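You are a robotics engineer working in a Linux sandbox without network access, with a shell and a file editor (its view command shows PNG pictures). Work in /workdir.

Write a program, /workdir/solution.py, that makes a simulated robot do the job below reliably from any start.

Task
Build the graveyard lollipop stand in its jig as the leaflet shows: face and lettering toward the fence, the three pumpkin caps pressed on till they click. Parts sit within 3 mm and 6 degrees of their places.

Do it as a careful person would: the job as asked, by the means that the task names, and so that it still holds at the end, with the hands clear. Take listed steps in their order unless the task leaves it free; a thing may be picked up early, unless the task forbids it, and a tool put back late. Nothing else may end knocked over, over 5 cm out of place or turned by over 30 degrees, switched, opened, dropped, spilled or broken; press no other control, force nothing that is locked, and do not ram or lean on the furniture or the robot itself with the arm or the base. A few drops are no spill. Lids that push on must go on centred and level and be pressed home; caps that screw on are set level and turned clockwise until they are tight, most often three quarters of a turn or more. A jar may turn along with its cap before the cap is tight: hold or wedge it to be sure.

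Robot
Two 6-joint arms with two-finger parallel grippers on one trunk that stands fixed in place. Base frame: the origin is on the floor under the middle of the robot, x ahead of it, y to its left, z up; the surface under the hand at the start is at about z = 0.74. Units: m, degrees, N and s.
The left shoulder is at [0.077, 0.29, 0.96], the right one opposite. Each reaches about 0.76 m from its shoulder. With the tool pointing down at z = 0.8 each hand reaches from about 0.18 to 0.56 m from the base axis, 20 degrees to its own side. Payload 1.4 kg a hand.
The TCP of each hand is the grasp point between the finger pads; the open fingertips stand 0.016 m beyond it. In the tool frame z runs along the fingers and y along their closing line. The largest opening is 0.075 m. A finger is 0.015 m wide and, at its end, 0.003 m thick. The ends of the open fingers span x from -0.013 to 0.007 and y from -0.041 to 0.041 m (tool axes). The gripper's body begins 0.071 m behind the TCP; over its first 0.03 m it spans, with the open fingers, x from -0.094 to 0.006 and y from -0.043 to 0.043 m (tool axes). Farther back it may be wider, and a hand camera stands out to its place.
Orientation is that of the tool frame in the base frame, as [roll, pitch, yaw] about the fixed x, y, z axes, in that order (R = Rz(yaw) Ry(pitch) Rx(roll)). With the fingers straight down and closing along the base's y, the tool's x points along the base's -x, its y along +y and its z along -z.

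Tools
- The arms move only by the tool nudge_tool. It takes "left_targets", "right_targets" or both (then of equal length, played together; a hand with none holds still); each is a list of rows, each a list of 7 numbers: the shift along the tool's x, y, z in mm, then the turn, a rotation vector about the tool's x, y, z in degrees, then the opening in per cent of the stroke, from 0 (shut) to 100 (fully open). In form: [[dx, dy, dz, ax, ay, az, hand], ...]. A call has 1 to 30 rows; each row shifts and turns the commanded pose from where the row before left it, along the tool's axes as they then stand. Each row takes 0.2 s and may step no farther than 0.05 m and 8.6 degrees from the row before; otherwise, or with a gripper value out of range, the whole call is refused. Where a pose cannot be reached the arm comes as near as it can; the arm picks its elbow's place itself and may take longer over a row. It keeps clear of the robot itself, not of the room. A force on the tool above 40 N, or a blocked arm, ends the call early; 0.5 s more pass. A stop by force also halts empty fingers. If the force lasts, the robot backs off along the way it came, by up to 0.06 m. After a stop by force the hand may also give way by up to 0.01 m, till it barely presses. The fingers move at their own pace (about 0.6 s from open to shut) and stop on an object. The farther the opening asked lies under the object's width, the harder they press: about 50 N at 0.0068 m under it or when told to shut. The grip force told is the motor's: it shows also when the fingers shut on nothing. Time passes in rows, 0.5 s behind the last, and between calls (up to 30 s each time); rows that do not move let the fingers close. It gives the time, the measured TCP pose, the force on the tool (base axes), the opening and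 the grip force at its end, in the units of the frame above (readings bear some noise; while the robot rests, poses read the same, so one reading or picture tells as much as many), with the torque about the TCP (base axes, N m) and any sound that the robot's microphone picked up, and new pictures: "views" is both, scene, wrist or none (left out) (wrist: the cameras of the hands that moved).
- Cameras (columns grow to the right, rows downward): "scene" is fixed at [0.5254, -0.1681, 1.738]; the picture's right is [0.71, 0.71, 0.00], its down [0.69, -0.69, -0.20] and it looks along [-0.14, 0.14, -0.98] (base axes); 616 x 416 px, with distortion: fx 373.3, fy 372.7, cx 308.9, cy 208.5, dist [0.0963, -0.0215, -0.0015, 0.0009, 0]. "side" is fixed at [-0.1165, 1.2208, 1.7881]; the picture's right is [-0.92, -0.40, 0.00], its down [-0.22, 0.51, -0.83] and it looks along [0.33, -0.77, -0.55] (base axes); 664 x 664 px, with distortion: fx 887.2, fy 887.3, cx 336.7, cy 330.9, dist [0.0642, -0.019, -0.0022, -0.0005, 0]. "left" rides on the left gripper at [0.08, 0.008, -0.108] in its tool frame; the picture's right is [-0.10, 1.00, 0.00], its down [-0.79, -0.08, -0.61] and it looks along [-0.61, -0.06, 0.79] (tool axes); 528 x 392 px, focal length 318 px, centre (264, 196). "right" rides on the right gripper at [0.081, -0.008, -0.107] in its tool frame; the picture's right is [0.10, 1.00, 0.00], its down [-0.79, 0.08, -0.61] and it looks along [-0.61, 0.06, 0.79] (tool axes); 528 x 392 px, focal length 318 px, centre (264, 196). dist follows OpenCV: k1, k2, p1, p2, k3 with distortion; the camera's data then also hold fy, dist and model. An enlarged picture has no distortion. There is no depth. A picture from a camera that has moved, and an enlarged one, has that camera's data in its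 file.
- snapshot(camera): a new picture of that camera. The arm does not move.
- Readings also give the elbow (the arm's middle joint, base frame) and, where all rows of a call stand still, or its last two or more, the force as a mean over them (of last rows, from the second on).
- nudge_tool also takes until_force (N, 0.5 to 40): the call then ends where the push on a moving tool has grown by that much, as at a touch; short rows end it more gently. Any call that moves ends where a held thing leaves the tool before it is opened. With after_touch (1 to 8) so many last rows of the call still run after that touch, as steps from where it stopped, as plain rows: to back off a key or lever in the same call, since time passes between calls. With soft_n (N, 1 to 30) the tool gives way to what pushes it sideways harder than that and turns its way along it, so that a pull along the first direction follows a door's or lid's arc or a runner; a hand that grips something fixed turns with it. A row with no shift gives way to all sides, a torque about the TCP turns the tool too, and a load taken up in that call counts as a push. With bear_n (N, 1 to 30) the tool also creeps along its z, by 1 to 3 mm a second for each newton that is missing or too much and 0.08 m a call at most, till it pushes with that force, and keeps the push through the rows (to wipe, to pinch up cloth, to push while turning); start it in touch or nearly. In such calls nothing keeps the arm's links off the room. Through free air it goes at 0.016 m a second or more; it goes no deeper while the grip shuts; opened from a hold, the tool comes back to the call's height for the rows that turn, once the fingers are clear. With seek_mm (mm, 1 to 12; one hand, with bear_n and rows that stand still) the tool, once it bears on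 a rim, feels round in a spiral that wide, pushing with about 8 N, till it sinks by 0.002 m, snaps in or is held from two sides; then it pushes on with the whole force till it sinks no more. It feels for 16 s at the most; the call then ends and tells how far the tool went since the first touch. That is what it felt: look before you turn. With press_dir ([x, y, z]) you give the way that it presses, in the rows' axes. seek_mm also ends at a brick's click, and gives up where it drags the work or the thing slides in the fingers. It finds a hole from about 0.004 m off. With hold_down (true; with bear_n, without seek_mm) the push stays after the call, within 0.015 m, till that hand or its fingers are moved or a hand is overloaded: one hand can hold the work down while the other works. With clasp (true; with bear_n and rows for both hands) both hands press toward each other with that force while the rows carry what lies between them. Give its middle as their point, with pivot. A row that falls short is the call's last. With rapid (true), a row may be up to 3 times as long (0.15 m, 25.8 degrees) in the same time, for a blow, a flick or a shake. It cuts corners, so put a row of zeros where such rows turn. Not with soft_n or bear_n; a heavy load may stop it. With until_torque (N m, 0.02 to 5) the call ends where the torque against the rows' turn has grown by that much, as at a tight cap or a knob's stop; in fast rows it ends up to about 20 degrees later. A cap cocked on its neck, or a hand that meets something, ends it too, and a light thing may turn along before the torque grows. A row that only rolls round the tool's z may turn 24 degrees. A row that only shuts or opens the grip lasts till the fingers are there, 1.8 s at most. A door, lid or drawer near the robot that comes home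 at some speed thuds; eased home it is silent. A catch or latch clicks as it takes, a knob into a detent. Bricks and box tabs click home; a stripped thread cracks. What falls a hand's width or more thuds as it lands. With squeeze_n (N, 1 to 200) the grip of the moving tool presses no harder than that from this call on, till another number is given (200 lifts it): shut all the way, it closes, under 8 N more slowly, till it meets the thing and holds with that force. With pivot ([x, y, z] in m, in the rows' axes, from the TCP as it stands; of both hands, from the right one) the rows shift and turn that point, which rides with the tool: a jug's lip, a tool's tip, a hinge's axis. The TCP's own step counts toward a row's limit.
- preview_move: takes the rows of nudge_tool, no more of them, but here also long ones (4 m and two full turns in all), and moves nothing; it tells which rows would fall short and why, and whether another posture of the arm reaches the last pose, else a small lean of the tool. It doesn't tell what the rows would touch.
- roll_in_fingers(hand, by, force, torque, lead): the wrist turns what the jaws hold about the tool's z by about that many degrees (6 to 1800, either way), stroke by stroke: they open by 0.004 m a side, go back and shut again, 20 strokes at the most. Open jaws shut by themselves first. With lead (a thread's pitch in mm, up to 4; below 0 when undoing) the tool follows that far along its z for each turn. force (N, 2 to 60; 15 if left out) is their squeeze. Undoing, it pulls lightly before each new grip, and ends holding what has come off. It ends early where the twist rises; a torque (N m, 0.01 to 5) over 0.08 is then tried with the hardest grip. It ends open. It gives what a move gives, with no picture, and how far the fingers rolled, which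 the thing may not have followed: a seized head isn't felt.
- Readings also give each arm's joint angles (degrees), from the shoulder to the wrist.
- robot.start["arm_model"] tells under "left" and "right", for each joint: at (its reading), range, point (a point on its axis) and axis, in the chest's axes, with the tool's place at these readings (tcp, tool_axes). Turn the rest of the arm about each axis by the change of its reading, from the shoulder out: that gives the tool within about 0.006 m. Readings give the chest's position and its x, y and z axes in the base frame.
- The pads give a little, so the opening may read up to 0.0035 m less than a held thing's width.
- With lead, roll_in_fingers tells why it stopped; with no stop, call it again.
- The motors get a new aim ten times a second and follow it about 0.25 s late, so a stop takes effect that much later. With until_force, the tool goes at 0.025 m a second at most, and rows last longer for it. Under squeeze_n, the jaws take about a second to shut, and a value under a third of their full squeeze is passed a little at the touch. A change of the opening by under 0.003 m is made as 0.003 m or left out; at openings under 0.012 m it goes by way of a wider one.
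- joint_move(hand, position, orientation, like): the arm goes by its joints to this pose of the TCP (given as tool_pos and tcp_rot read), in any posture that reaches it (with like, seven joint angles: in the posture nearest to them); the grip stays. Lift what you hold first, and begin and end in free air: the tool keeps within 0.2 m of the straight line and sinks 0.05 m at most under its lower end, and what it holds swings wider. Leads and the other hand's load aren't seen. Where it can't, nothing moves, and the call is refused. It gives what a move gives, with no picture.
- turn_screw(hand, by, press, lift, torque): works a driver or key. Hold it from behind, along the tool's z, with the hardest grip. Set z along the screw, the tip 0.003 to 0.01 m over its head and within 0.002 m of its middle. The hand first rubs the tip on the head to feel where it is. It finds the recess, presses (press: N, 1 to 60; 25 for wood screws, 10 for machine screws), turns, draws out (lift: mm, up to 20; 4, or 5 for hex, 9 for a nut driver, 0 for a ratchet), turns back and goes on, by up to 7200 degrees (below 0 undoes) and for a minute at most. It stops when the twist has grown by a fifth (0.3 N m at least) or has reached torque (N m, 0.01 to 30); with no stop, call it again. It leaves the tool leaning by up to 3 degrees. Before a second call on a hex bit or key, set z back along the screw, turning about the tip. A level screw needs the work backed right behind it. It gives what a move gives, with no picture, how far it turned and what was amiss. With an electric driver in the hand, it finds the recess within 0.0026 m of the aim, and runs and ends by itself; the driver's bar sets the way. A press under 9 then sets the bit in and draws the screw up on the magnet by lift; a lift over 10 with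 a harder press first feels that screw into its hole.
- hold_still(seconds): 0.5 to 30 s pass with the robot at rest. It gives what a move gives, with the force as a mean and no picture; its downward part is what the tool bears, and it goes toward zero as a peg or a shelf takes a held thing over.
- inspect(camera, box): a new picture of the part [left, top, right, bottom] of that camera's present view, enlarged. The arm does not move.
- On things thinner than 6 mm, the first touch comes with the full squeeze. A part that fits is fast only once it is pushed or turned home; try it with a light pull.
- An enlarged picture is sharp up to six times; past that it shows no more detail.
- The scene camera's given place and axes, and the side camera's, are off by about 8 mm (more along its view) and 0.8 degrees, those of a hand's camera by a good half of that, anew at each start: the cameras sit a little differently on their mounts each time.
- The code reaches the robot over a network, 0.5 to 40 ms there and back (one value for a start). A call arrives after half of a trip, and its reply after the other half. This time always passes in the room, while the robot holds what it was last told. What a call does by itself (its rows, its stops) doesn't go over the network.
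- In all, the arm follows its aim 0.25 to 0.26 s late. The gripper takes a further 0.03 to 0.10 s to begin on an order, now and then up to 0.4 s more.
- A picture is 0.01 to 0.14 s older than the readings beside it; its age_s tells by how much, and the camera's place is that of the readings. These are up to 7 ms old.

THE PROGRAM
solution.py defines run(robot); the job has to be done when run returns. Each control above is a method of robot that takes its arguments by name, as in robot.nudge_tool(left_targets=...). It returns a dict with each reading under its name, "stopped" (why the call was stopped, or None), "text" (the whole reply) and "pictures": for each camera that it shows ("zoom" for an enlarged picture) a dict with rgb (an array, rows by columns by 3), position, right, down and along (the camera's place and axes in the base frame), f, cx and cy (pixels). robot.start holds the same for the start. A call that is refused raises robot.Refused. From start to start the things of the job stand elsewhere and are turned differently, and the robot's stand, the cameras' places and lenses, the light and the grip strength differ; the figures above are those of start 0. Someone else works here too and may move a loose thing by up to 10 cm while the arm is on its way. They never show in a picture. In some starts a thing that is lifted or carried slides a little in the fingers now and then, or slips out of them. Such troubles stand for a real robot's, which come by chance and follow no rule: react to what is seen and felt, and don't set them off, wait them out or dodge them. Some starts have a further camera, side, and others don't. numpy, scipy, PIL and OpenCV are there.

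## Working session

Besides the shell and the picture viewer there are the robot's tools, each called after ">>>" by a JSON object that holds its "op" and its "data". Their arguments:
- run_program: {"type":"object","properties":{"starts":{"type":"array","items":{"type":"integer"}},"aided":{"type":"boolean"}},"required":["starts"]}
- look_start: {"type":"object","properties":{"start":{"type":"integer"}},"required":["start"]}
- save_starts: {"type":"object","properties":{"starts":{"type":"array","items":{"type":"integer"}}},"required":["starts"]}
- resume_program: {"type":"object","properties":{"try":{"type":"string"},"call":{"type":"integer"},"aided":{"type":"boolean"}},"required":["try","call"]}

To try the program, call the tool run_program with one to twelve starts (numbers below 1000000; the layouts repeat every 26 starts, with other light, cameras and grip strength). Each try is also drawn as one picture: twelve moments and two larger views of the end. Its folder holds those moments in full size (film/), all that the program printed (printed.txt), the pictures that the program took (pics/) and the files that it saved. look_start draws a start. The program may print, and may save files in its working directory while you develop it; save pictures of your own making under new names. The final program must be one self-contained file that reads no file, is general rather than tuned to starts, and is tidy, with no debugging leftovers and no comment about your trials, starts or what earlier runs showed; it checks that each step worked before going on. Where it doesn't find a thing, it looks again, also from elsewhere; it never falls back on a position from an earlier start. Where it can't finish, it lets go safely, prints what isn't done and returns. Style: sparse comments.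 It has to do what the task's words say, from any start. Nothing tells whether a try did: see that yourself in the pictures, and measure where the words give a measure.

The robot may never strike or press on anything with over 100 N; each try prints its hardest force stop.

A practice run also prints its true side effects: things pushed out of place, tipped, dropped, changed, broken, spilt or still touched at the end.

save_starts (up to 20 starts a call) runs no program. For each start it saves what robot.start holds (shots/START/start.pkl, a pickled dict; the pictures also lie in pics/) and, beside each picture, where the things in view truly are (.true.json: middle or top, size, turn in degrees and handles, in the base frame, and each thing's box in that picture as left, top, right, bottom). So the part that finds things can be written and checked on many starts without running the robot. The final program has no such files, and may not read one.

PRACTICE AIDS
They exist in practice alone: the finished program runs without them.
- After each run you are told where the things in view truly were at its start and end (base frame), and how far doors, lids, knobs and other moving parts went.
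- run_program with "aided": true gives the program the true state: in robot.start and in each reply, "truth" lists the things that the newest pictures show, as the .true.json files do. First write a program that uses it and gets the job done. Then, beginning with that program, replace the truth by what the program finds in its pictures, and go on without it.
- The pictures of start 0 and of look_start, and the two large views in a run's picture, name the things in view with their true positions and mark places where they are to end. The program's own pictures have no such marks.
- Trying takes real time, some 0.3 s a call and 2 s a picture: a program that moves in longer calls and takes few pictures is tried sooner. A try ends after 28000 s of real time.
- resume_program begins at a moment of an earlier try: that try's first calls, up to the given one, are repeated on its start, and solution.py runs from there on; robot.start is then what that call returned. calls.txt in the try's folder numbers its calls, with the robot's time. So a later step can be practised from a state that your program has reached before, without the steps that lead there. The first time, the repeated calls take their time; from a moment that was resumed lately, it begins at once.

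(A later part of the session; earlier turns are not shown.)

View /tmp/s.png

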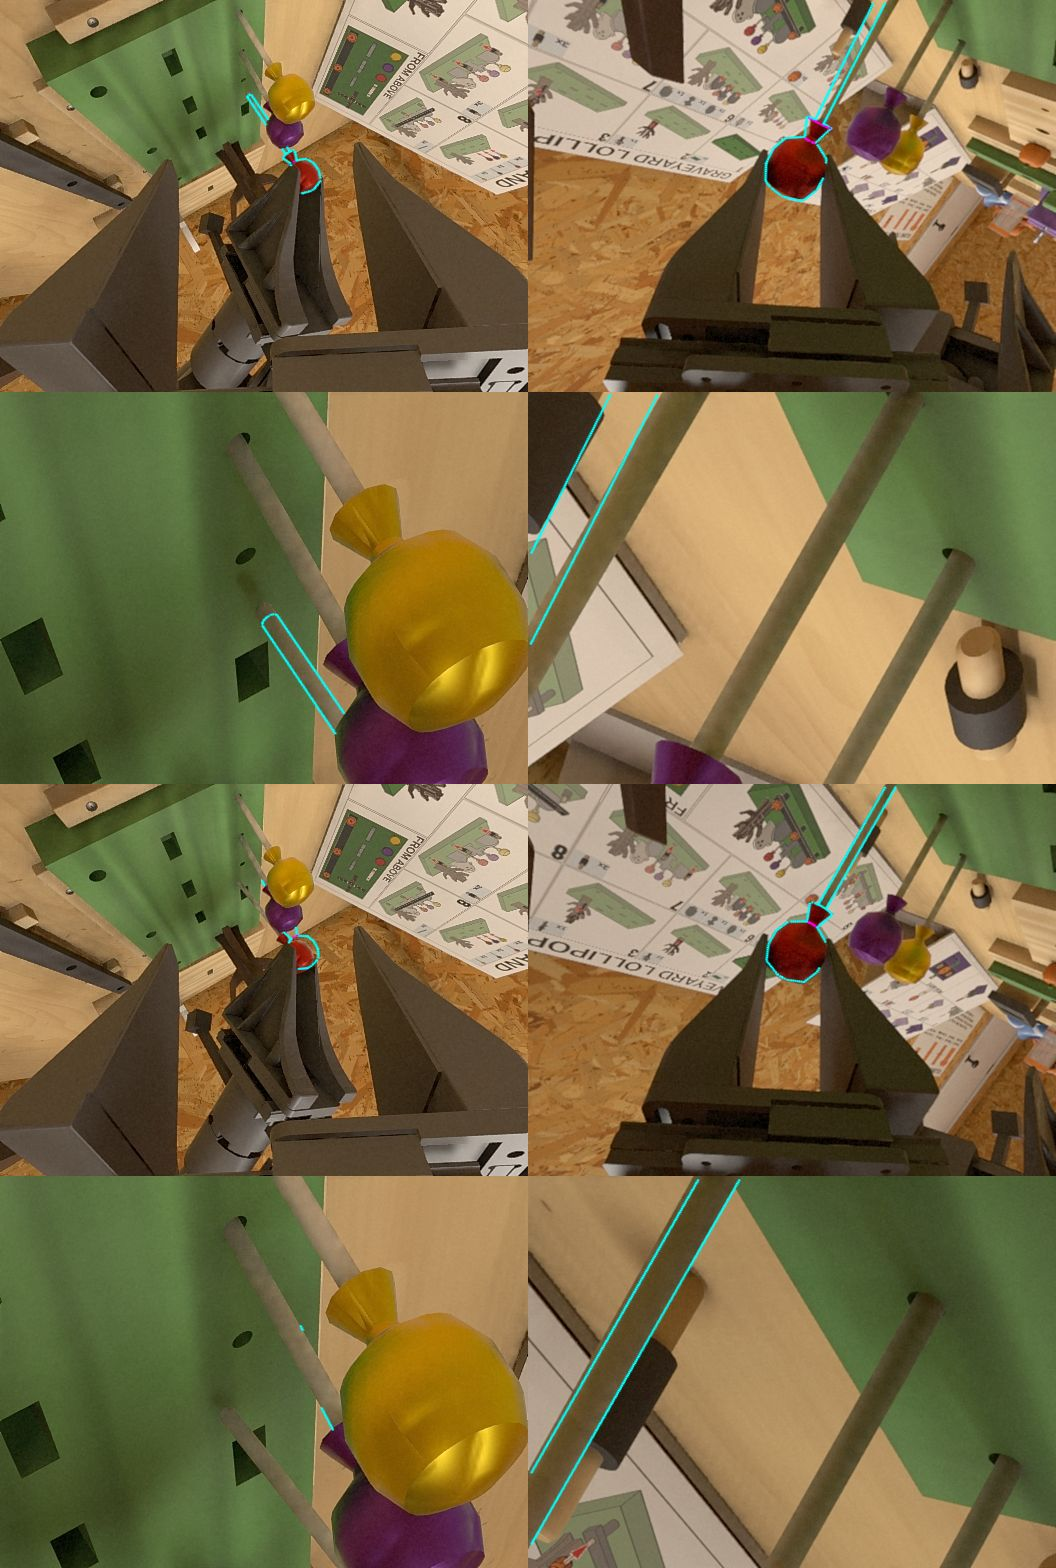

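```bash
cd /workdir && wc -l src/* dev/*.py && cat src/10_geom.py src/20_shapes.py
```

```text
   244 src/10_geom.py
   158 src/20_shapes.py
   314 src/30_vision.py
   107 src/40_room.py
   428 src/50_rig.py
    69 src/55_calibrate.py
    45 src/60_bench.py
   212 src/65_survey.py
   308 src/70_plan.py
   405 src/80_job.py
   308 src/90_run.py
    18 dev/aid.py
    31 dev/body.py
    14 dev/c1.py
    11 dev/c10.py
    12 dev/c11.py
    15 dev/c12.py
    17 dev/c13.py
    10 dev/c14.py
     7 dev/c15.py
    38 dev/c16.py
     8 dev/c17.py
    13 dev/c18.py
    22 dev/c19.py
    11 dev/c2.py
    34 dev/c20.py
    32 dev/c21.py
    24 dev/c22.py
    17 dev/c23.py
     9 dev/c24.py
    14 dev/c25.py
    22 dev/c26.py
    12 dev/c27.py
    34 dev/c28.py
    13 dev/c29.py
    10 dev/c3.py
    17 dev/c30.py
    12 dev/c4.py
    26 dev/c5.py
     6 dev/c6.py
    21 dev/c7.py
    20 dev/c8.py
     2 dev/c9.py
    49 dev/cal0.py
    57 dev/cal1.py
    41 dev/cal2.py
     6 dev/cal_s0.py
    20 dev/e10.py
    24 dev/e5.py
    33 dev/e6.py
    26 dev/e7.py
    26 dev/e8.py
    10 dev/e9.py
    28 dev/edges.py
    21 dev/exp1.py
    20 dev/exp2.py
    18 dev/exp3.py
    14 dev/exp4.py
    37 dev/harness.py
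    45 dev/kin.py
    15 dev/lag.py
    66 dev/lib.py
    14 dev/log.py
    53 dev/mini.py
     9 dev/mont.py
     7 dev/off.py
    15 dev/pics.py
    22 dev/rect.py
    28 dev/rep.py
    10 dev/resume.py
  2604 dev/solution_027.py
  2654 dev/solution_030.py
     6 dev/sub.py
    17 dev/sv.py
    12 dev/t1.py
    12 dev/t10.py
    24 dev/t11.py
    12 dev/t12.py
    16 dev/t13.py
    20 dev/t14.py
    12 dev/t15.py
     8 dev/t16.py
    16 dev/t17.py
    13 dev/t2.py
    14 dev/t3.py
    34 dev/t4.py
    16 dev/t5.py
    17 dev/t6.py
    11 dev/t7.py
    14 dev/t8.py
    34 dev/t9.py
    65 dev/trace.py
  9495 total
"""Builds the graveyard lollipop stand.

The base in its jig serves to calibrate the arms and cameras. Each part is
found by fitting its shape to picture edges, picked with a planned grip (passed
between the hands where it has to be turned over), lined up over its place with
both hand cameras, and pushed home.
"""
import contextlib
import functools
import itertools

import cv2
import numpy as np
from scipy.sparse.csgraph import dijkstra
from scipy.spatial import ConvexHull, cKDTree
from scipy.spatial.transform import Rotation

MM, DEG = 1e-3, np.pi / 180
UP = np.array([0.0, 0.0, 1.0])
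TABLE_Z = 0.740
BASE_Z = 0.768
RNG = np.random.default_rng(0)
norm = np.linalg.norm


class Trouble(Exception):
    """A step did not work out."""


MISHAPS = Trouble, ValueError, IndexError, cv2.error


# ---------------------------------------------------------------- geometry

def frame(R=None, p=(0, 0, 0)):
    R = np.eye(3) if R is None else np.asarray(R)
    p = np.asarray(p, float)
    M = np.zeros(np.broadcast_shapes(R.shape[:-2], p.shape[:-1]) + (4, 4))
    M[..., :3, :3], M[..., :3, 3], M[..., 3, 3] = R, p, 1
    return M


def shift(x=0.0, y=0.0, z=0.0):
    return frame(None, np.stack(np.broadcast_arrays(x, y, z), -1))


def spin(axis, degrees):
    a = np.asarray(degrees, float) * DEG
    i, j = (axis + 1) % 3, (axis + 2) % 3
    M = np.zeros(a.shape + (4, 4))
    M[..., axis, axis] = M[..., 3, 3] = 1
    M[..., i, i] = M[..., j, j] = np.cos(a)
    M[..., j, i] = np.sin(a)
    M[..., i, j] = -np.sin(a)
    return M


def rx(degrees):
    return spin(0, degrees)


def ry(degrees):
    return spin(1, degrees)


def rz(degrees):
    return spin(2, degrees)


def inv(M):
    R = np.swapaxes(M[..., :3, :3], -1, -2)
    return frame(R, -(R @ M[..., :3, 3:])[..., 0])


def apply(M, X):
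    X = np.asarray(X, float)
    if X.ndim == 1:
        return M[..., :3, :3] @ X + M[..., :3, 3]
    return X @ np.swapaxes(M[..., :3, :3], -1, -2) + M[..., None, :3, 3]


def unit(v):
    return v / np.maximum(norm(v, axis=-1, keepdims=True), 1e-12)


def motion(x):
    """Rigid motion for a shift and a rotation vector."""
    return frame(Rotation.from_rotvec(x[..., 3:]).as_matrix(), x[..., :3])


def twist(M):
    return np.concatenate([M[..., :3, 3], Rotation.from_matrix(M[..., :3, :3]).as_rotvec()], -1)


def angle(u, v):
    return np.arccos(np.clip((unit(u) * unit(v)).sum(-1), -1, 1)) / DEG


def heading(M):
    return np.arctan2(M[1, 0], M[0, 0]) / DEG


def swing(u, v):
    """The smallest rotation that takes direction u to v."""
    return motion(np.r_[0, 0, 0, unit(np.cross(u, v)) * angle(u, v) * DEG])


def between(A, B, n):
    """n poses on the straight way from A to B, the last being B."""
    return A @ motion(np.arange(1, n + 1)[:, None] / n * twist(inv(A) @ B))


def adjoint(M):
    R = M[:3, :3]
    return np.block([[R, np.cross(M[:3, 3], R.T).T], [np.zeros((3, 3)), R]])


def grid(*axes):
    return [a.ravel() for a in np.meshgrid(*axes, indexing='ij')]


def box_points(low, high):
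    return np.array(list(itertools.product(*zip(low, high))))


class Guess:
    """An uncertain pose: about @ motion(root @ z) @ inv(about) @ pose, z being unit noise."""

    def __init__(self, pose, mm=0.0, degrees=0.0, about=None):
        self.pose = pose
        self.about = frame(None, pose[:3, 3]) if about is None else about
        self.root = np.diag(np.r_[np.broadcast_to(mm, 3) * MM, np.broadcast_to(degrees, 3) * DEG])

    def at(self, z):
        return self.about @ motion(z @ self.root.T) @ inv(self.about) @ self.pose

    def gain(self):
        return adjoint(self.about) @ self.root

    def narrowed(self, z, cov):
        new = Guess(self.at(z), about=self.about)
        new.root = self.root @ np.linalg.cholesky(cov + 1e-12 * np.eye(6))
        return new

    def spread(self, point):
        """Largest standard deviation of a point that rides on the pose."""
        A = self.gain()
        return norm(A[:3] + np.cross(A[3:].T, point).T, 2)


# -------------------------------------------------------------- kinematics

SIDE = {'left': -1, 'right': 1}
Q_LOW = np.array([-148.0, -88, 2, -88, 2, -118])
Q_HIGH = np.array([173.0, 118, 175, 88, 178, 118])
SHOULDER, UPPER, FORE, CRANK, WRIST, REACH, ASIDE = 0.02, 0.264, 0.245, 0.06, 0.074, 0.1665, 0.044
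LOWER, STRAIGHT = np.hypot(FORE, CRANK), np.arctan2(CRANK, FORE) / DEG
LENS = {'left': shift(0.0797, 0.008, -0.1073) @ rz(95.7) @ rx(-37.86),
        'right': shift(0.0795, -0.0077, -0.1076) @ rz(84.5) @ rx(-37.86)}


def mount(hand):
    return np.array([0.06, -0.3 * SIDE[hand], 0.96])


def links(hand, q, stand=np.eye(4)):
    """Frames of upper arm, forearm, wrist and tool."""
    s = SIDE[hand]
    q = np.moveaxis(np.asarray(q, float), -1, 0)
    upper = stand @ frame(None, mount(hand)) @ rz(s * q[0]) @ shift(SHOULDER) @ ry(q[1])
    fore = upper @ shift(z=UPPER) @ ry(q[2])
    wrist = fore @ shift(-CRANK, 0, FORE) @ ry(q[3])
    tool = wrist @ shift(z=WRIST) @ rx(s * (q[4] - 90)) @ rz(s * q[5]) @ shift(ASIDE, 0, REACH)
    return upper, fore, wrist, tool


def forward(hand, q, stand=np.eye(4)):
    return links(hand, q, stand)[3]


def decompose(hand, M):
    """For tool poses: first joint, slope and length of the line from shoulder to wrist, pitch, last two joints."""
    s = SIDE[hand]
    w = apply(M, [-ASIDE, 0, -REACH]) - mount(hand)
    turn = np.arctan2(w[..., 1], w[..., 0]) / DEG
    R = rz(-turn) @ M
    lean = np.arcsin(np.clip(-R[..., 1, 2], -1, 1)) / DEG
    pitch = np.arctan2(R[..., 0, 2], R[..., 2, 2]) / DEG % 360
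    R = rx(-lean) @ ry(-pitch) @ R
    roll = np.arctan2(R[..., 1, 0], R[..., 0, 0]) / DEG
    u = np.hypot(w[..., 0], w[..., 1]) - SHOULDER - WRIST * np.sin(pitch * DEG)
    v = w[..., 2] - WRIST * np.cos(pitch * DEG)
    return s * turn, np.arctan2(u, v), np.hypot(u, v), pitch, 90 + s * lean, s * roll


def compose(first, slope, length, pitch, fifth, sixth):
    k = (length ** 2 - UPPER ** 2 - LOWER ** 2) / (2 * UPPER * LOWER)
    bend = np.arccos(np.where(np.abs(k) <= 1, k, np.nan))
    lift = (slope - np.arctan2(LOWER * np.sin(bend), UPPER + LOWER * np.cos(bend))) / DEG
    elbow = bend / DEG + STRAIGHT
    return np.stack([first, lift, elbow, pitch - lift - elbow, fifth, sixth], -1)


def inverse(hand, M):
    """Joint angles for tool poses; NaN where the arm is too short."""
    return compose(*decompose(hand, M))


def displaced(hand, q, by, sign=1):
    """Joint angles with the tool shifted. Along a nearly straight arm the shift fades away."""
    first, slope, length, *rest = decompose(hand, frame(None, sign * by) @ forward(hand, q))
    before = np.sqrt(UPPER ** 2 + LOWER ** 2 + 2 * UPPER * LOWER * np.cos((q[..., 2] - STRAIGHT) * DEG))
    soft = 2 * MM + 0.7 * np.maximum(by[..., 0], 0)
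    slack = soft * np.log1p(np.expm1((UPPER + LOWER - before) / soft) * np.exp((before - length) / soft))
    return compose(first, slope, UPPER + LOWER - np.maximum(slack, 1e-9), *rest)


def wrist_radius(q):
    """How far the wrist stands before the first joint's axis."""
    leans = np.cumsum(q[..., 1:4], -1) - (0, STRAIGHT, 0)
    return SHOULDER + np.sin(leans * DEG) @ (UPPER, LOWER, WRIST)


def jacobian(hand, q):
    """Shift and turn of the tool, in base axes, per radian of each joint."""
    tool = forward(hand, q)
    moved = twist(inv(tool) @ forward(hand, q + 0.01 * np.eye(6))) / (0.01 * DEG)
    return np.c_[moved[:, :3] @ tool[:3, :3].T, moved[:, 3:] @ tool[:3, :3].T].T


def gravity(q):
    """Rough load on each joint, N m."""
    wrist = 1.5 * np.sin(q[..., 1:4].sum(-1) * DEG)
    elbow = wrist + 5.1 * np.sin((q[..., 1] + q[..., 2] - STRAIGHT) * DEG)
    shoulder = elbow + 8.5 * np.sin(q[..., 1] * DEG)
    zero = np.zeros_like(wrist)
    return np.stack([zero, shoulder, elbow, wrist, zero, zero], -1)


def tool_pose(yaw, tilt, roll=0.0):
    """Fingers down, then leant by tilt toward the heading yaw."""
    return rz(yaw) @ ry(180 - np.asarray(tilt, float)) @ rz(roll)


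# ------------------------------------------------------------------ shapes

def outside(X, low, high):
    beyond = np.maximum(np.maximum(low - X, X - high), 0)
    return np.sqrt(np.einsum('...i,...i', beyond, beyond))


class Shape:
    """Convex pieces (material, corners in mm), outlines of dark marks on their faces, and how rough a likeness it is."""

    def __init__(self, pieces, marks=(), floor=-np.inf, rough=0.15):
        self.rough = rough * MM
        self.materials = np.array([material for material, _ in pieces])
        self.corners = [np.asarray(corners, float) * MM for _, corners in pieces]
        planes, edges, self.starts = [], [], []
        for k, corners in enumerate(self.corners):
            hull = ConvexHull(corners)
            self.starts.append(len(planes))
            planes += list(np.unique(hull.equations.round(7), axis=0))
            for i, around in enumerate(hull.neighbors):
                for corner, j in enumerate(around):
                    n1, n2 = hull.equations[[i, j], :3]
                    if i < j and n1 @ n2 < 0.9999:
                        a, b = corners[np.delete(hull.simplices[i], corner)]
                        edges.append(np.r_[a, b, n1, n2, k])
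        self.planes = np.array(planes)
        self.edges = np.array([e for e in edges if min(e[2], e[5]) > floor * MM])
        self.marks = np.array([np.r_[a * MM, b * MM, face] for loop, face in marks
                               for a, b in zip(loop, np.roll(loop, -1, 0))]).reshape(-1, 9)
        self.boxes = [np.array([bound(corners, 0) for corners in self.corners]) for bound in (np.min, np.max)]
        every = np.vstack(self.corners)
        self.low, self.high = every.min(0), every.max(0)
        self.middle = (self.low + self.high) / 2
        self.radius = norm(every - self.middle, axis=1).max()

    def cast(self, origin, rays):
        """Depth (in ray lengths, inf for a miss), piece and surface normal of the first hits."""
        along = rays @ self.planes[:, :3].T
        t = -(self.planes[:, :3] @ origin + self.planes[:, 3]) / np.where(along == 0, 1e-12, along)
        entering = np.where(along < 0, t, -np.inf)
        enter = np.maximum.reduceat(entering, self.starts, axis=1)
        leave = np.minimum.reduceat(np.where(along >= 0, t, np.inf), self.starts, axis=1)
        enter = np.where((enter < leave) & (enter > 0), enter, np.inf)
        depth = enter.min(1)
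        return depth, enter.argmin(1), self.planes[(entering == depth[:, None]).argmax(1), :3]

    def distance(self, X):
        """Lower bound on the distance of points from the shape; below zero inside."""
        by_planes = np.maximum.reduceat(X @ self.planes[:, :3].T + self.planes[:, 3], self.starts, axis=1)
        by_boxes = outside(X[:, None], *self.boxes)
        return np.where(by_boxes > 0, np.maximum(by_planes, by_boxes), by_planes).min(1)

    def skin(self):
        """Points along the edges, about 5 mm apart."""
        X = np.vstack([np.linspace(e[:3], e[3:6], 2 + int(norm(e[3:6] - e[:3]) / 0.004)) for e in self.edges])
        return X[np.unique(np.round(X / 0.005), axis=0, return_index=True)[1]]


def block(x, y, z):
    return list(itertools.product(x, y, z))


def plate(outline):
    return [(x, y, z) for x in (-4.5, 4.5) for y, z in outline]


def both_sides(outline):
    return [plate(outline), plate([(-y, z) for y, z in outline])]


def mirrored(outline):
    return plate(list(outline) + [(-y, z) for y, z in outline])


def arch(radius, z, n):
    return [(radius * np.cos(a), z + radius * np.sin(a)) for a in np.linspace(0, np.pi, n + 1)]


def lathe(profile, n=24):
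    a = np.arange(n) * 2 * np.pi / n
    grow = 1 + (np.pi / n) ** 2 / 3
    return [(grow * r * np.cos(t), grow * r * np.sin(t), z) for r, z in profile for t in a]


def ring(x, y, z, radius, n=20):
    return np.array(lathe([(radius, z)], n)) + (x, y, 0), UP


def slot(x, y):
    return np.array([(x + a * 4.9, y + b * 12.4, 0) for a, b in ((1, 1), (-1, 1), (-1, -1), (1, -1))]), UP


def eye(y, z, wide, high):
    a = np.arange(14) * 2 * np.pi / 14
    return np.stack([np.full(14, -4.5), y - wide * np.cos(a), z + high * np.sin(a)], 1), np.array([-1.0, 0, 0])


def made_of(material, pieces):
    return [(material, corners) for corners in pieces]


# Places on the base: x away from the fence, y to the left, mm from its middle.
SLOTS = {'pegged': (20, -90), 'ghost': (50, -18), 'round': (-2, 98), 'cross': (-2, 40), 'pointed': (-2, -18)}
STICK_HOLES = {'yellow': (50, 112), 'purple': (50, 74), 'red': (50, 36)}
POST_HOLES = [(-52, -105), (-52, 0), (-52, 105)]

TAB = [('wood', block((-4.5, 4.5), (-12, 12), (-13.8, 0)) + block((-3.4, 3.4), (-10.9, 10.9), (-15,)))]
BRANCHES = (both_sides([(12.9, 48), (29.7, 60), (26.3, 67.5), (12.5, 63.2)])
            + both_sides([(29.7, 60), (41.7, 83), (35.5, 84.7), (26.3, 67.5)])
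            + both_sides([(12.4, 83.7), (23.5, 96), (18.5, 102.5), (11.4, 98.2)])
            + both_sides([(23.5, 96), (29.5, 119), (23.2, 121), (18.5, 102.5)]))


def lollipop(colour):
    ball = [(3.2, 75.3), (10.1, 79.5), (12.8, 85.7), (12.8, 93), (9.9, 100), (2.5, 103)]
    return Shape([('stick', lathe([(2, 0), (2, 67)], 16)), (colour, lathe([(5.7, 66.8), (2.6, 75.3)], 16)),
                  (colour, lathe(ball, 16))], rough=0.25)


SHAPES = {
    'base': Shape([('green', block((-70, 70), (-130, 130), (-26, 0)))],
                  [slot(*p) for p in SLOTS.values()] + [ring(*p, 0, 2.4, 12) for p in STICK_HOLES.values()]
                  + [ring(*p, 0, 5.2) for p in POST_HOLES], floor=-1),
    'pegged': Shape(TAB + made_of('bark', [mirrored([(16.5, 0), (13.8, 12)]), mirrored([(13.8, 12), (12.8, 60)])]
                                  + both_sides([(5, 60), (12.8, 60), (12.5, 84), (11, 128), (6.5, 128), (5, 125)]) + BRANCHES)),
    'forked': Shape(made_of('bark', both_sides([(6.5, 0), (16.5, 0), (13.8, 12), (5, 12), (5, 3)])
                            + both_sides([(13.8, 12), (12.8, 62), (5, 62), (5, 12)])
                            + [mirrored([(12.8, 62), (12.5, 84), (11.6, 100), (9, 130), (0, 142)])] + BRANCHES)),
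    'ghost': Shape(TAB + made_of('white', [mirrored([(23, 0), (20, 30)]),
                                           plate([(20, 30), (-20, 30)] + arch(18, 70, 10))]
                                 + both_sides([(20, 30), (29, 43), (25, 49), (19, 46)])),
                   [eye(-6, 74, 3.2, 4.4), eye(6, 74, 3.2, 4.4), eye(0, 62, 3.4, 5)]),
    'round': Shape(TAB + made_of('stone', [plate([(22, 0), (-22, 0)] + arch(22, 38, 10))])),
    'cross': Shape(TAB + made_of('stone', [mirrored([(18, 0), (18, 8), (8, 12)]), mirrored([(8, 12), (8, 72)]),
                                           mirrored([(22, 42), (22, 56)])])),
    'pointed': Shape(TAB + made_of('stone', [mirrored([(22, 0), (22, 42), (13, 57), (0, 68)])])),
    'yellow': lollipop('yellow'), 'purple': lollipop('purple'), 'red': lollipop('red'),
    'post': Shape([('wood', lathe([(4.8, -14), (4.8, 0)])), ('black', lathe([(7.5, 0), (7.5, 22)])),
                   ('wood', lathe([(4, 22), (4, 41), (3, 42)]))]),
    'rail': Shape([('black', block((-10, 10), (-122, 122), (0, 9)))], [ring(0, y, 9, 4.8) for _, y in POST_HOLES]),
    'cap': Shape([('orange', lathe([(9.1, 0), (11.7, 3.3), (11.7, 13.7), (9.1, 17)], 16)),
                  ('green', lathe([(2.3, 17), (1.9, 23)], 12))], [(ring(0, 0, 0, 4.2)[0][::-1], -UP)], rough=0.35),
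    'rack': Shape([('pine', block((-135.5, 135.5), (-75, 75), (-19.5, 0)))], floor=-1),
    'tray': Shape([('pine', block((-92.5, 92.5), (-75, 75), (-19.5, 0)))],
                  [ring(x, y, 0, r, 12) for x in (-67.5, -2.5, 62.5) for y, r in ((0, 5.2), (-54, 2.4))], floor=-1),
    'blocks': Shape([('pine', block((-20, 20), (y - 6, y + 6), (-11.5, 0))) for y in (-71, 71)]),
    'leaflet': Shape([('paper', block((0, 3), (-208, 208), (0, 304)))]),
}

# The finger on the tool's +y side, shut.
FINGER = Shape(made_of('black', [
    [(-5, 0, 16), (6, 0, 16), (-4, 3, 16), (6, 3, 16), (-33, 0, -13), (6, 0, -13), (-30, 9.5, -13), (6, 9.5, -13)],
    [(-33, 0, -13), (6, 0, -13), (-30, 9.5, -13), (6, 9.5, -13), (-60, 1, -40), (6, 1, -40), (-60, 19, -40), (6, 19, -40)],
    [(-60, 1, -40), (6, 1, -40), (-60, 19, -40), (6, 19, -40)] + block((-94, 6), (2, 27), (-68, -53))]))
PALM = Shape(made_of('black', [block((-94, 6), (-43, 43), (-87, -63)), block((-94, -16), (-28, 28), (-200, -87)),
                               block((-16, 100), (-18, 18), (-134, -116))]))
```

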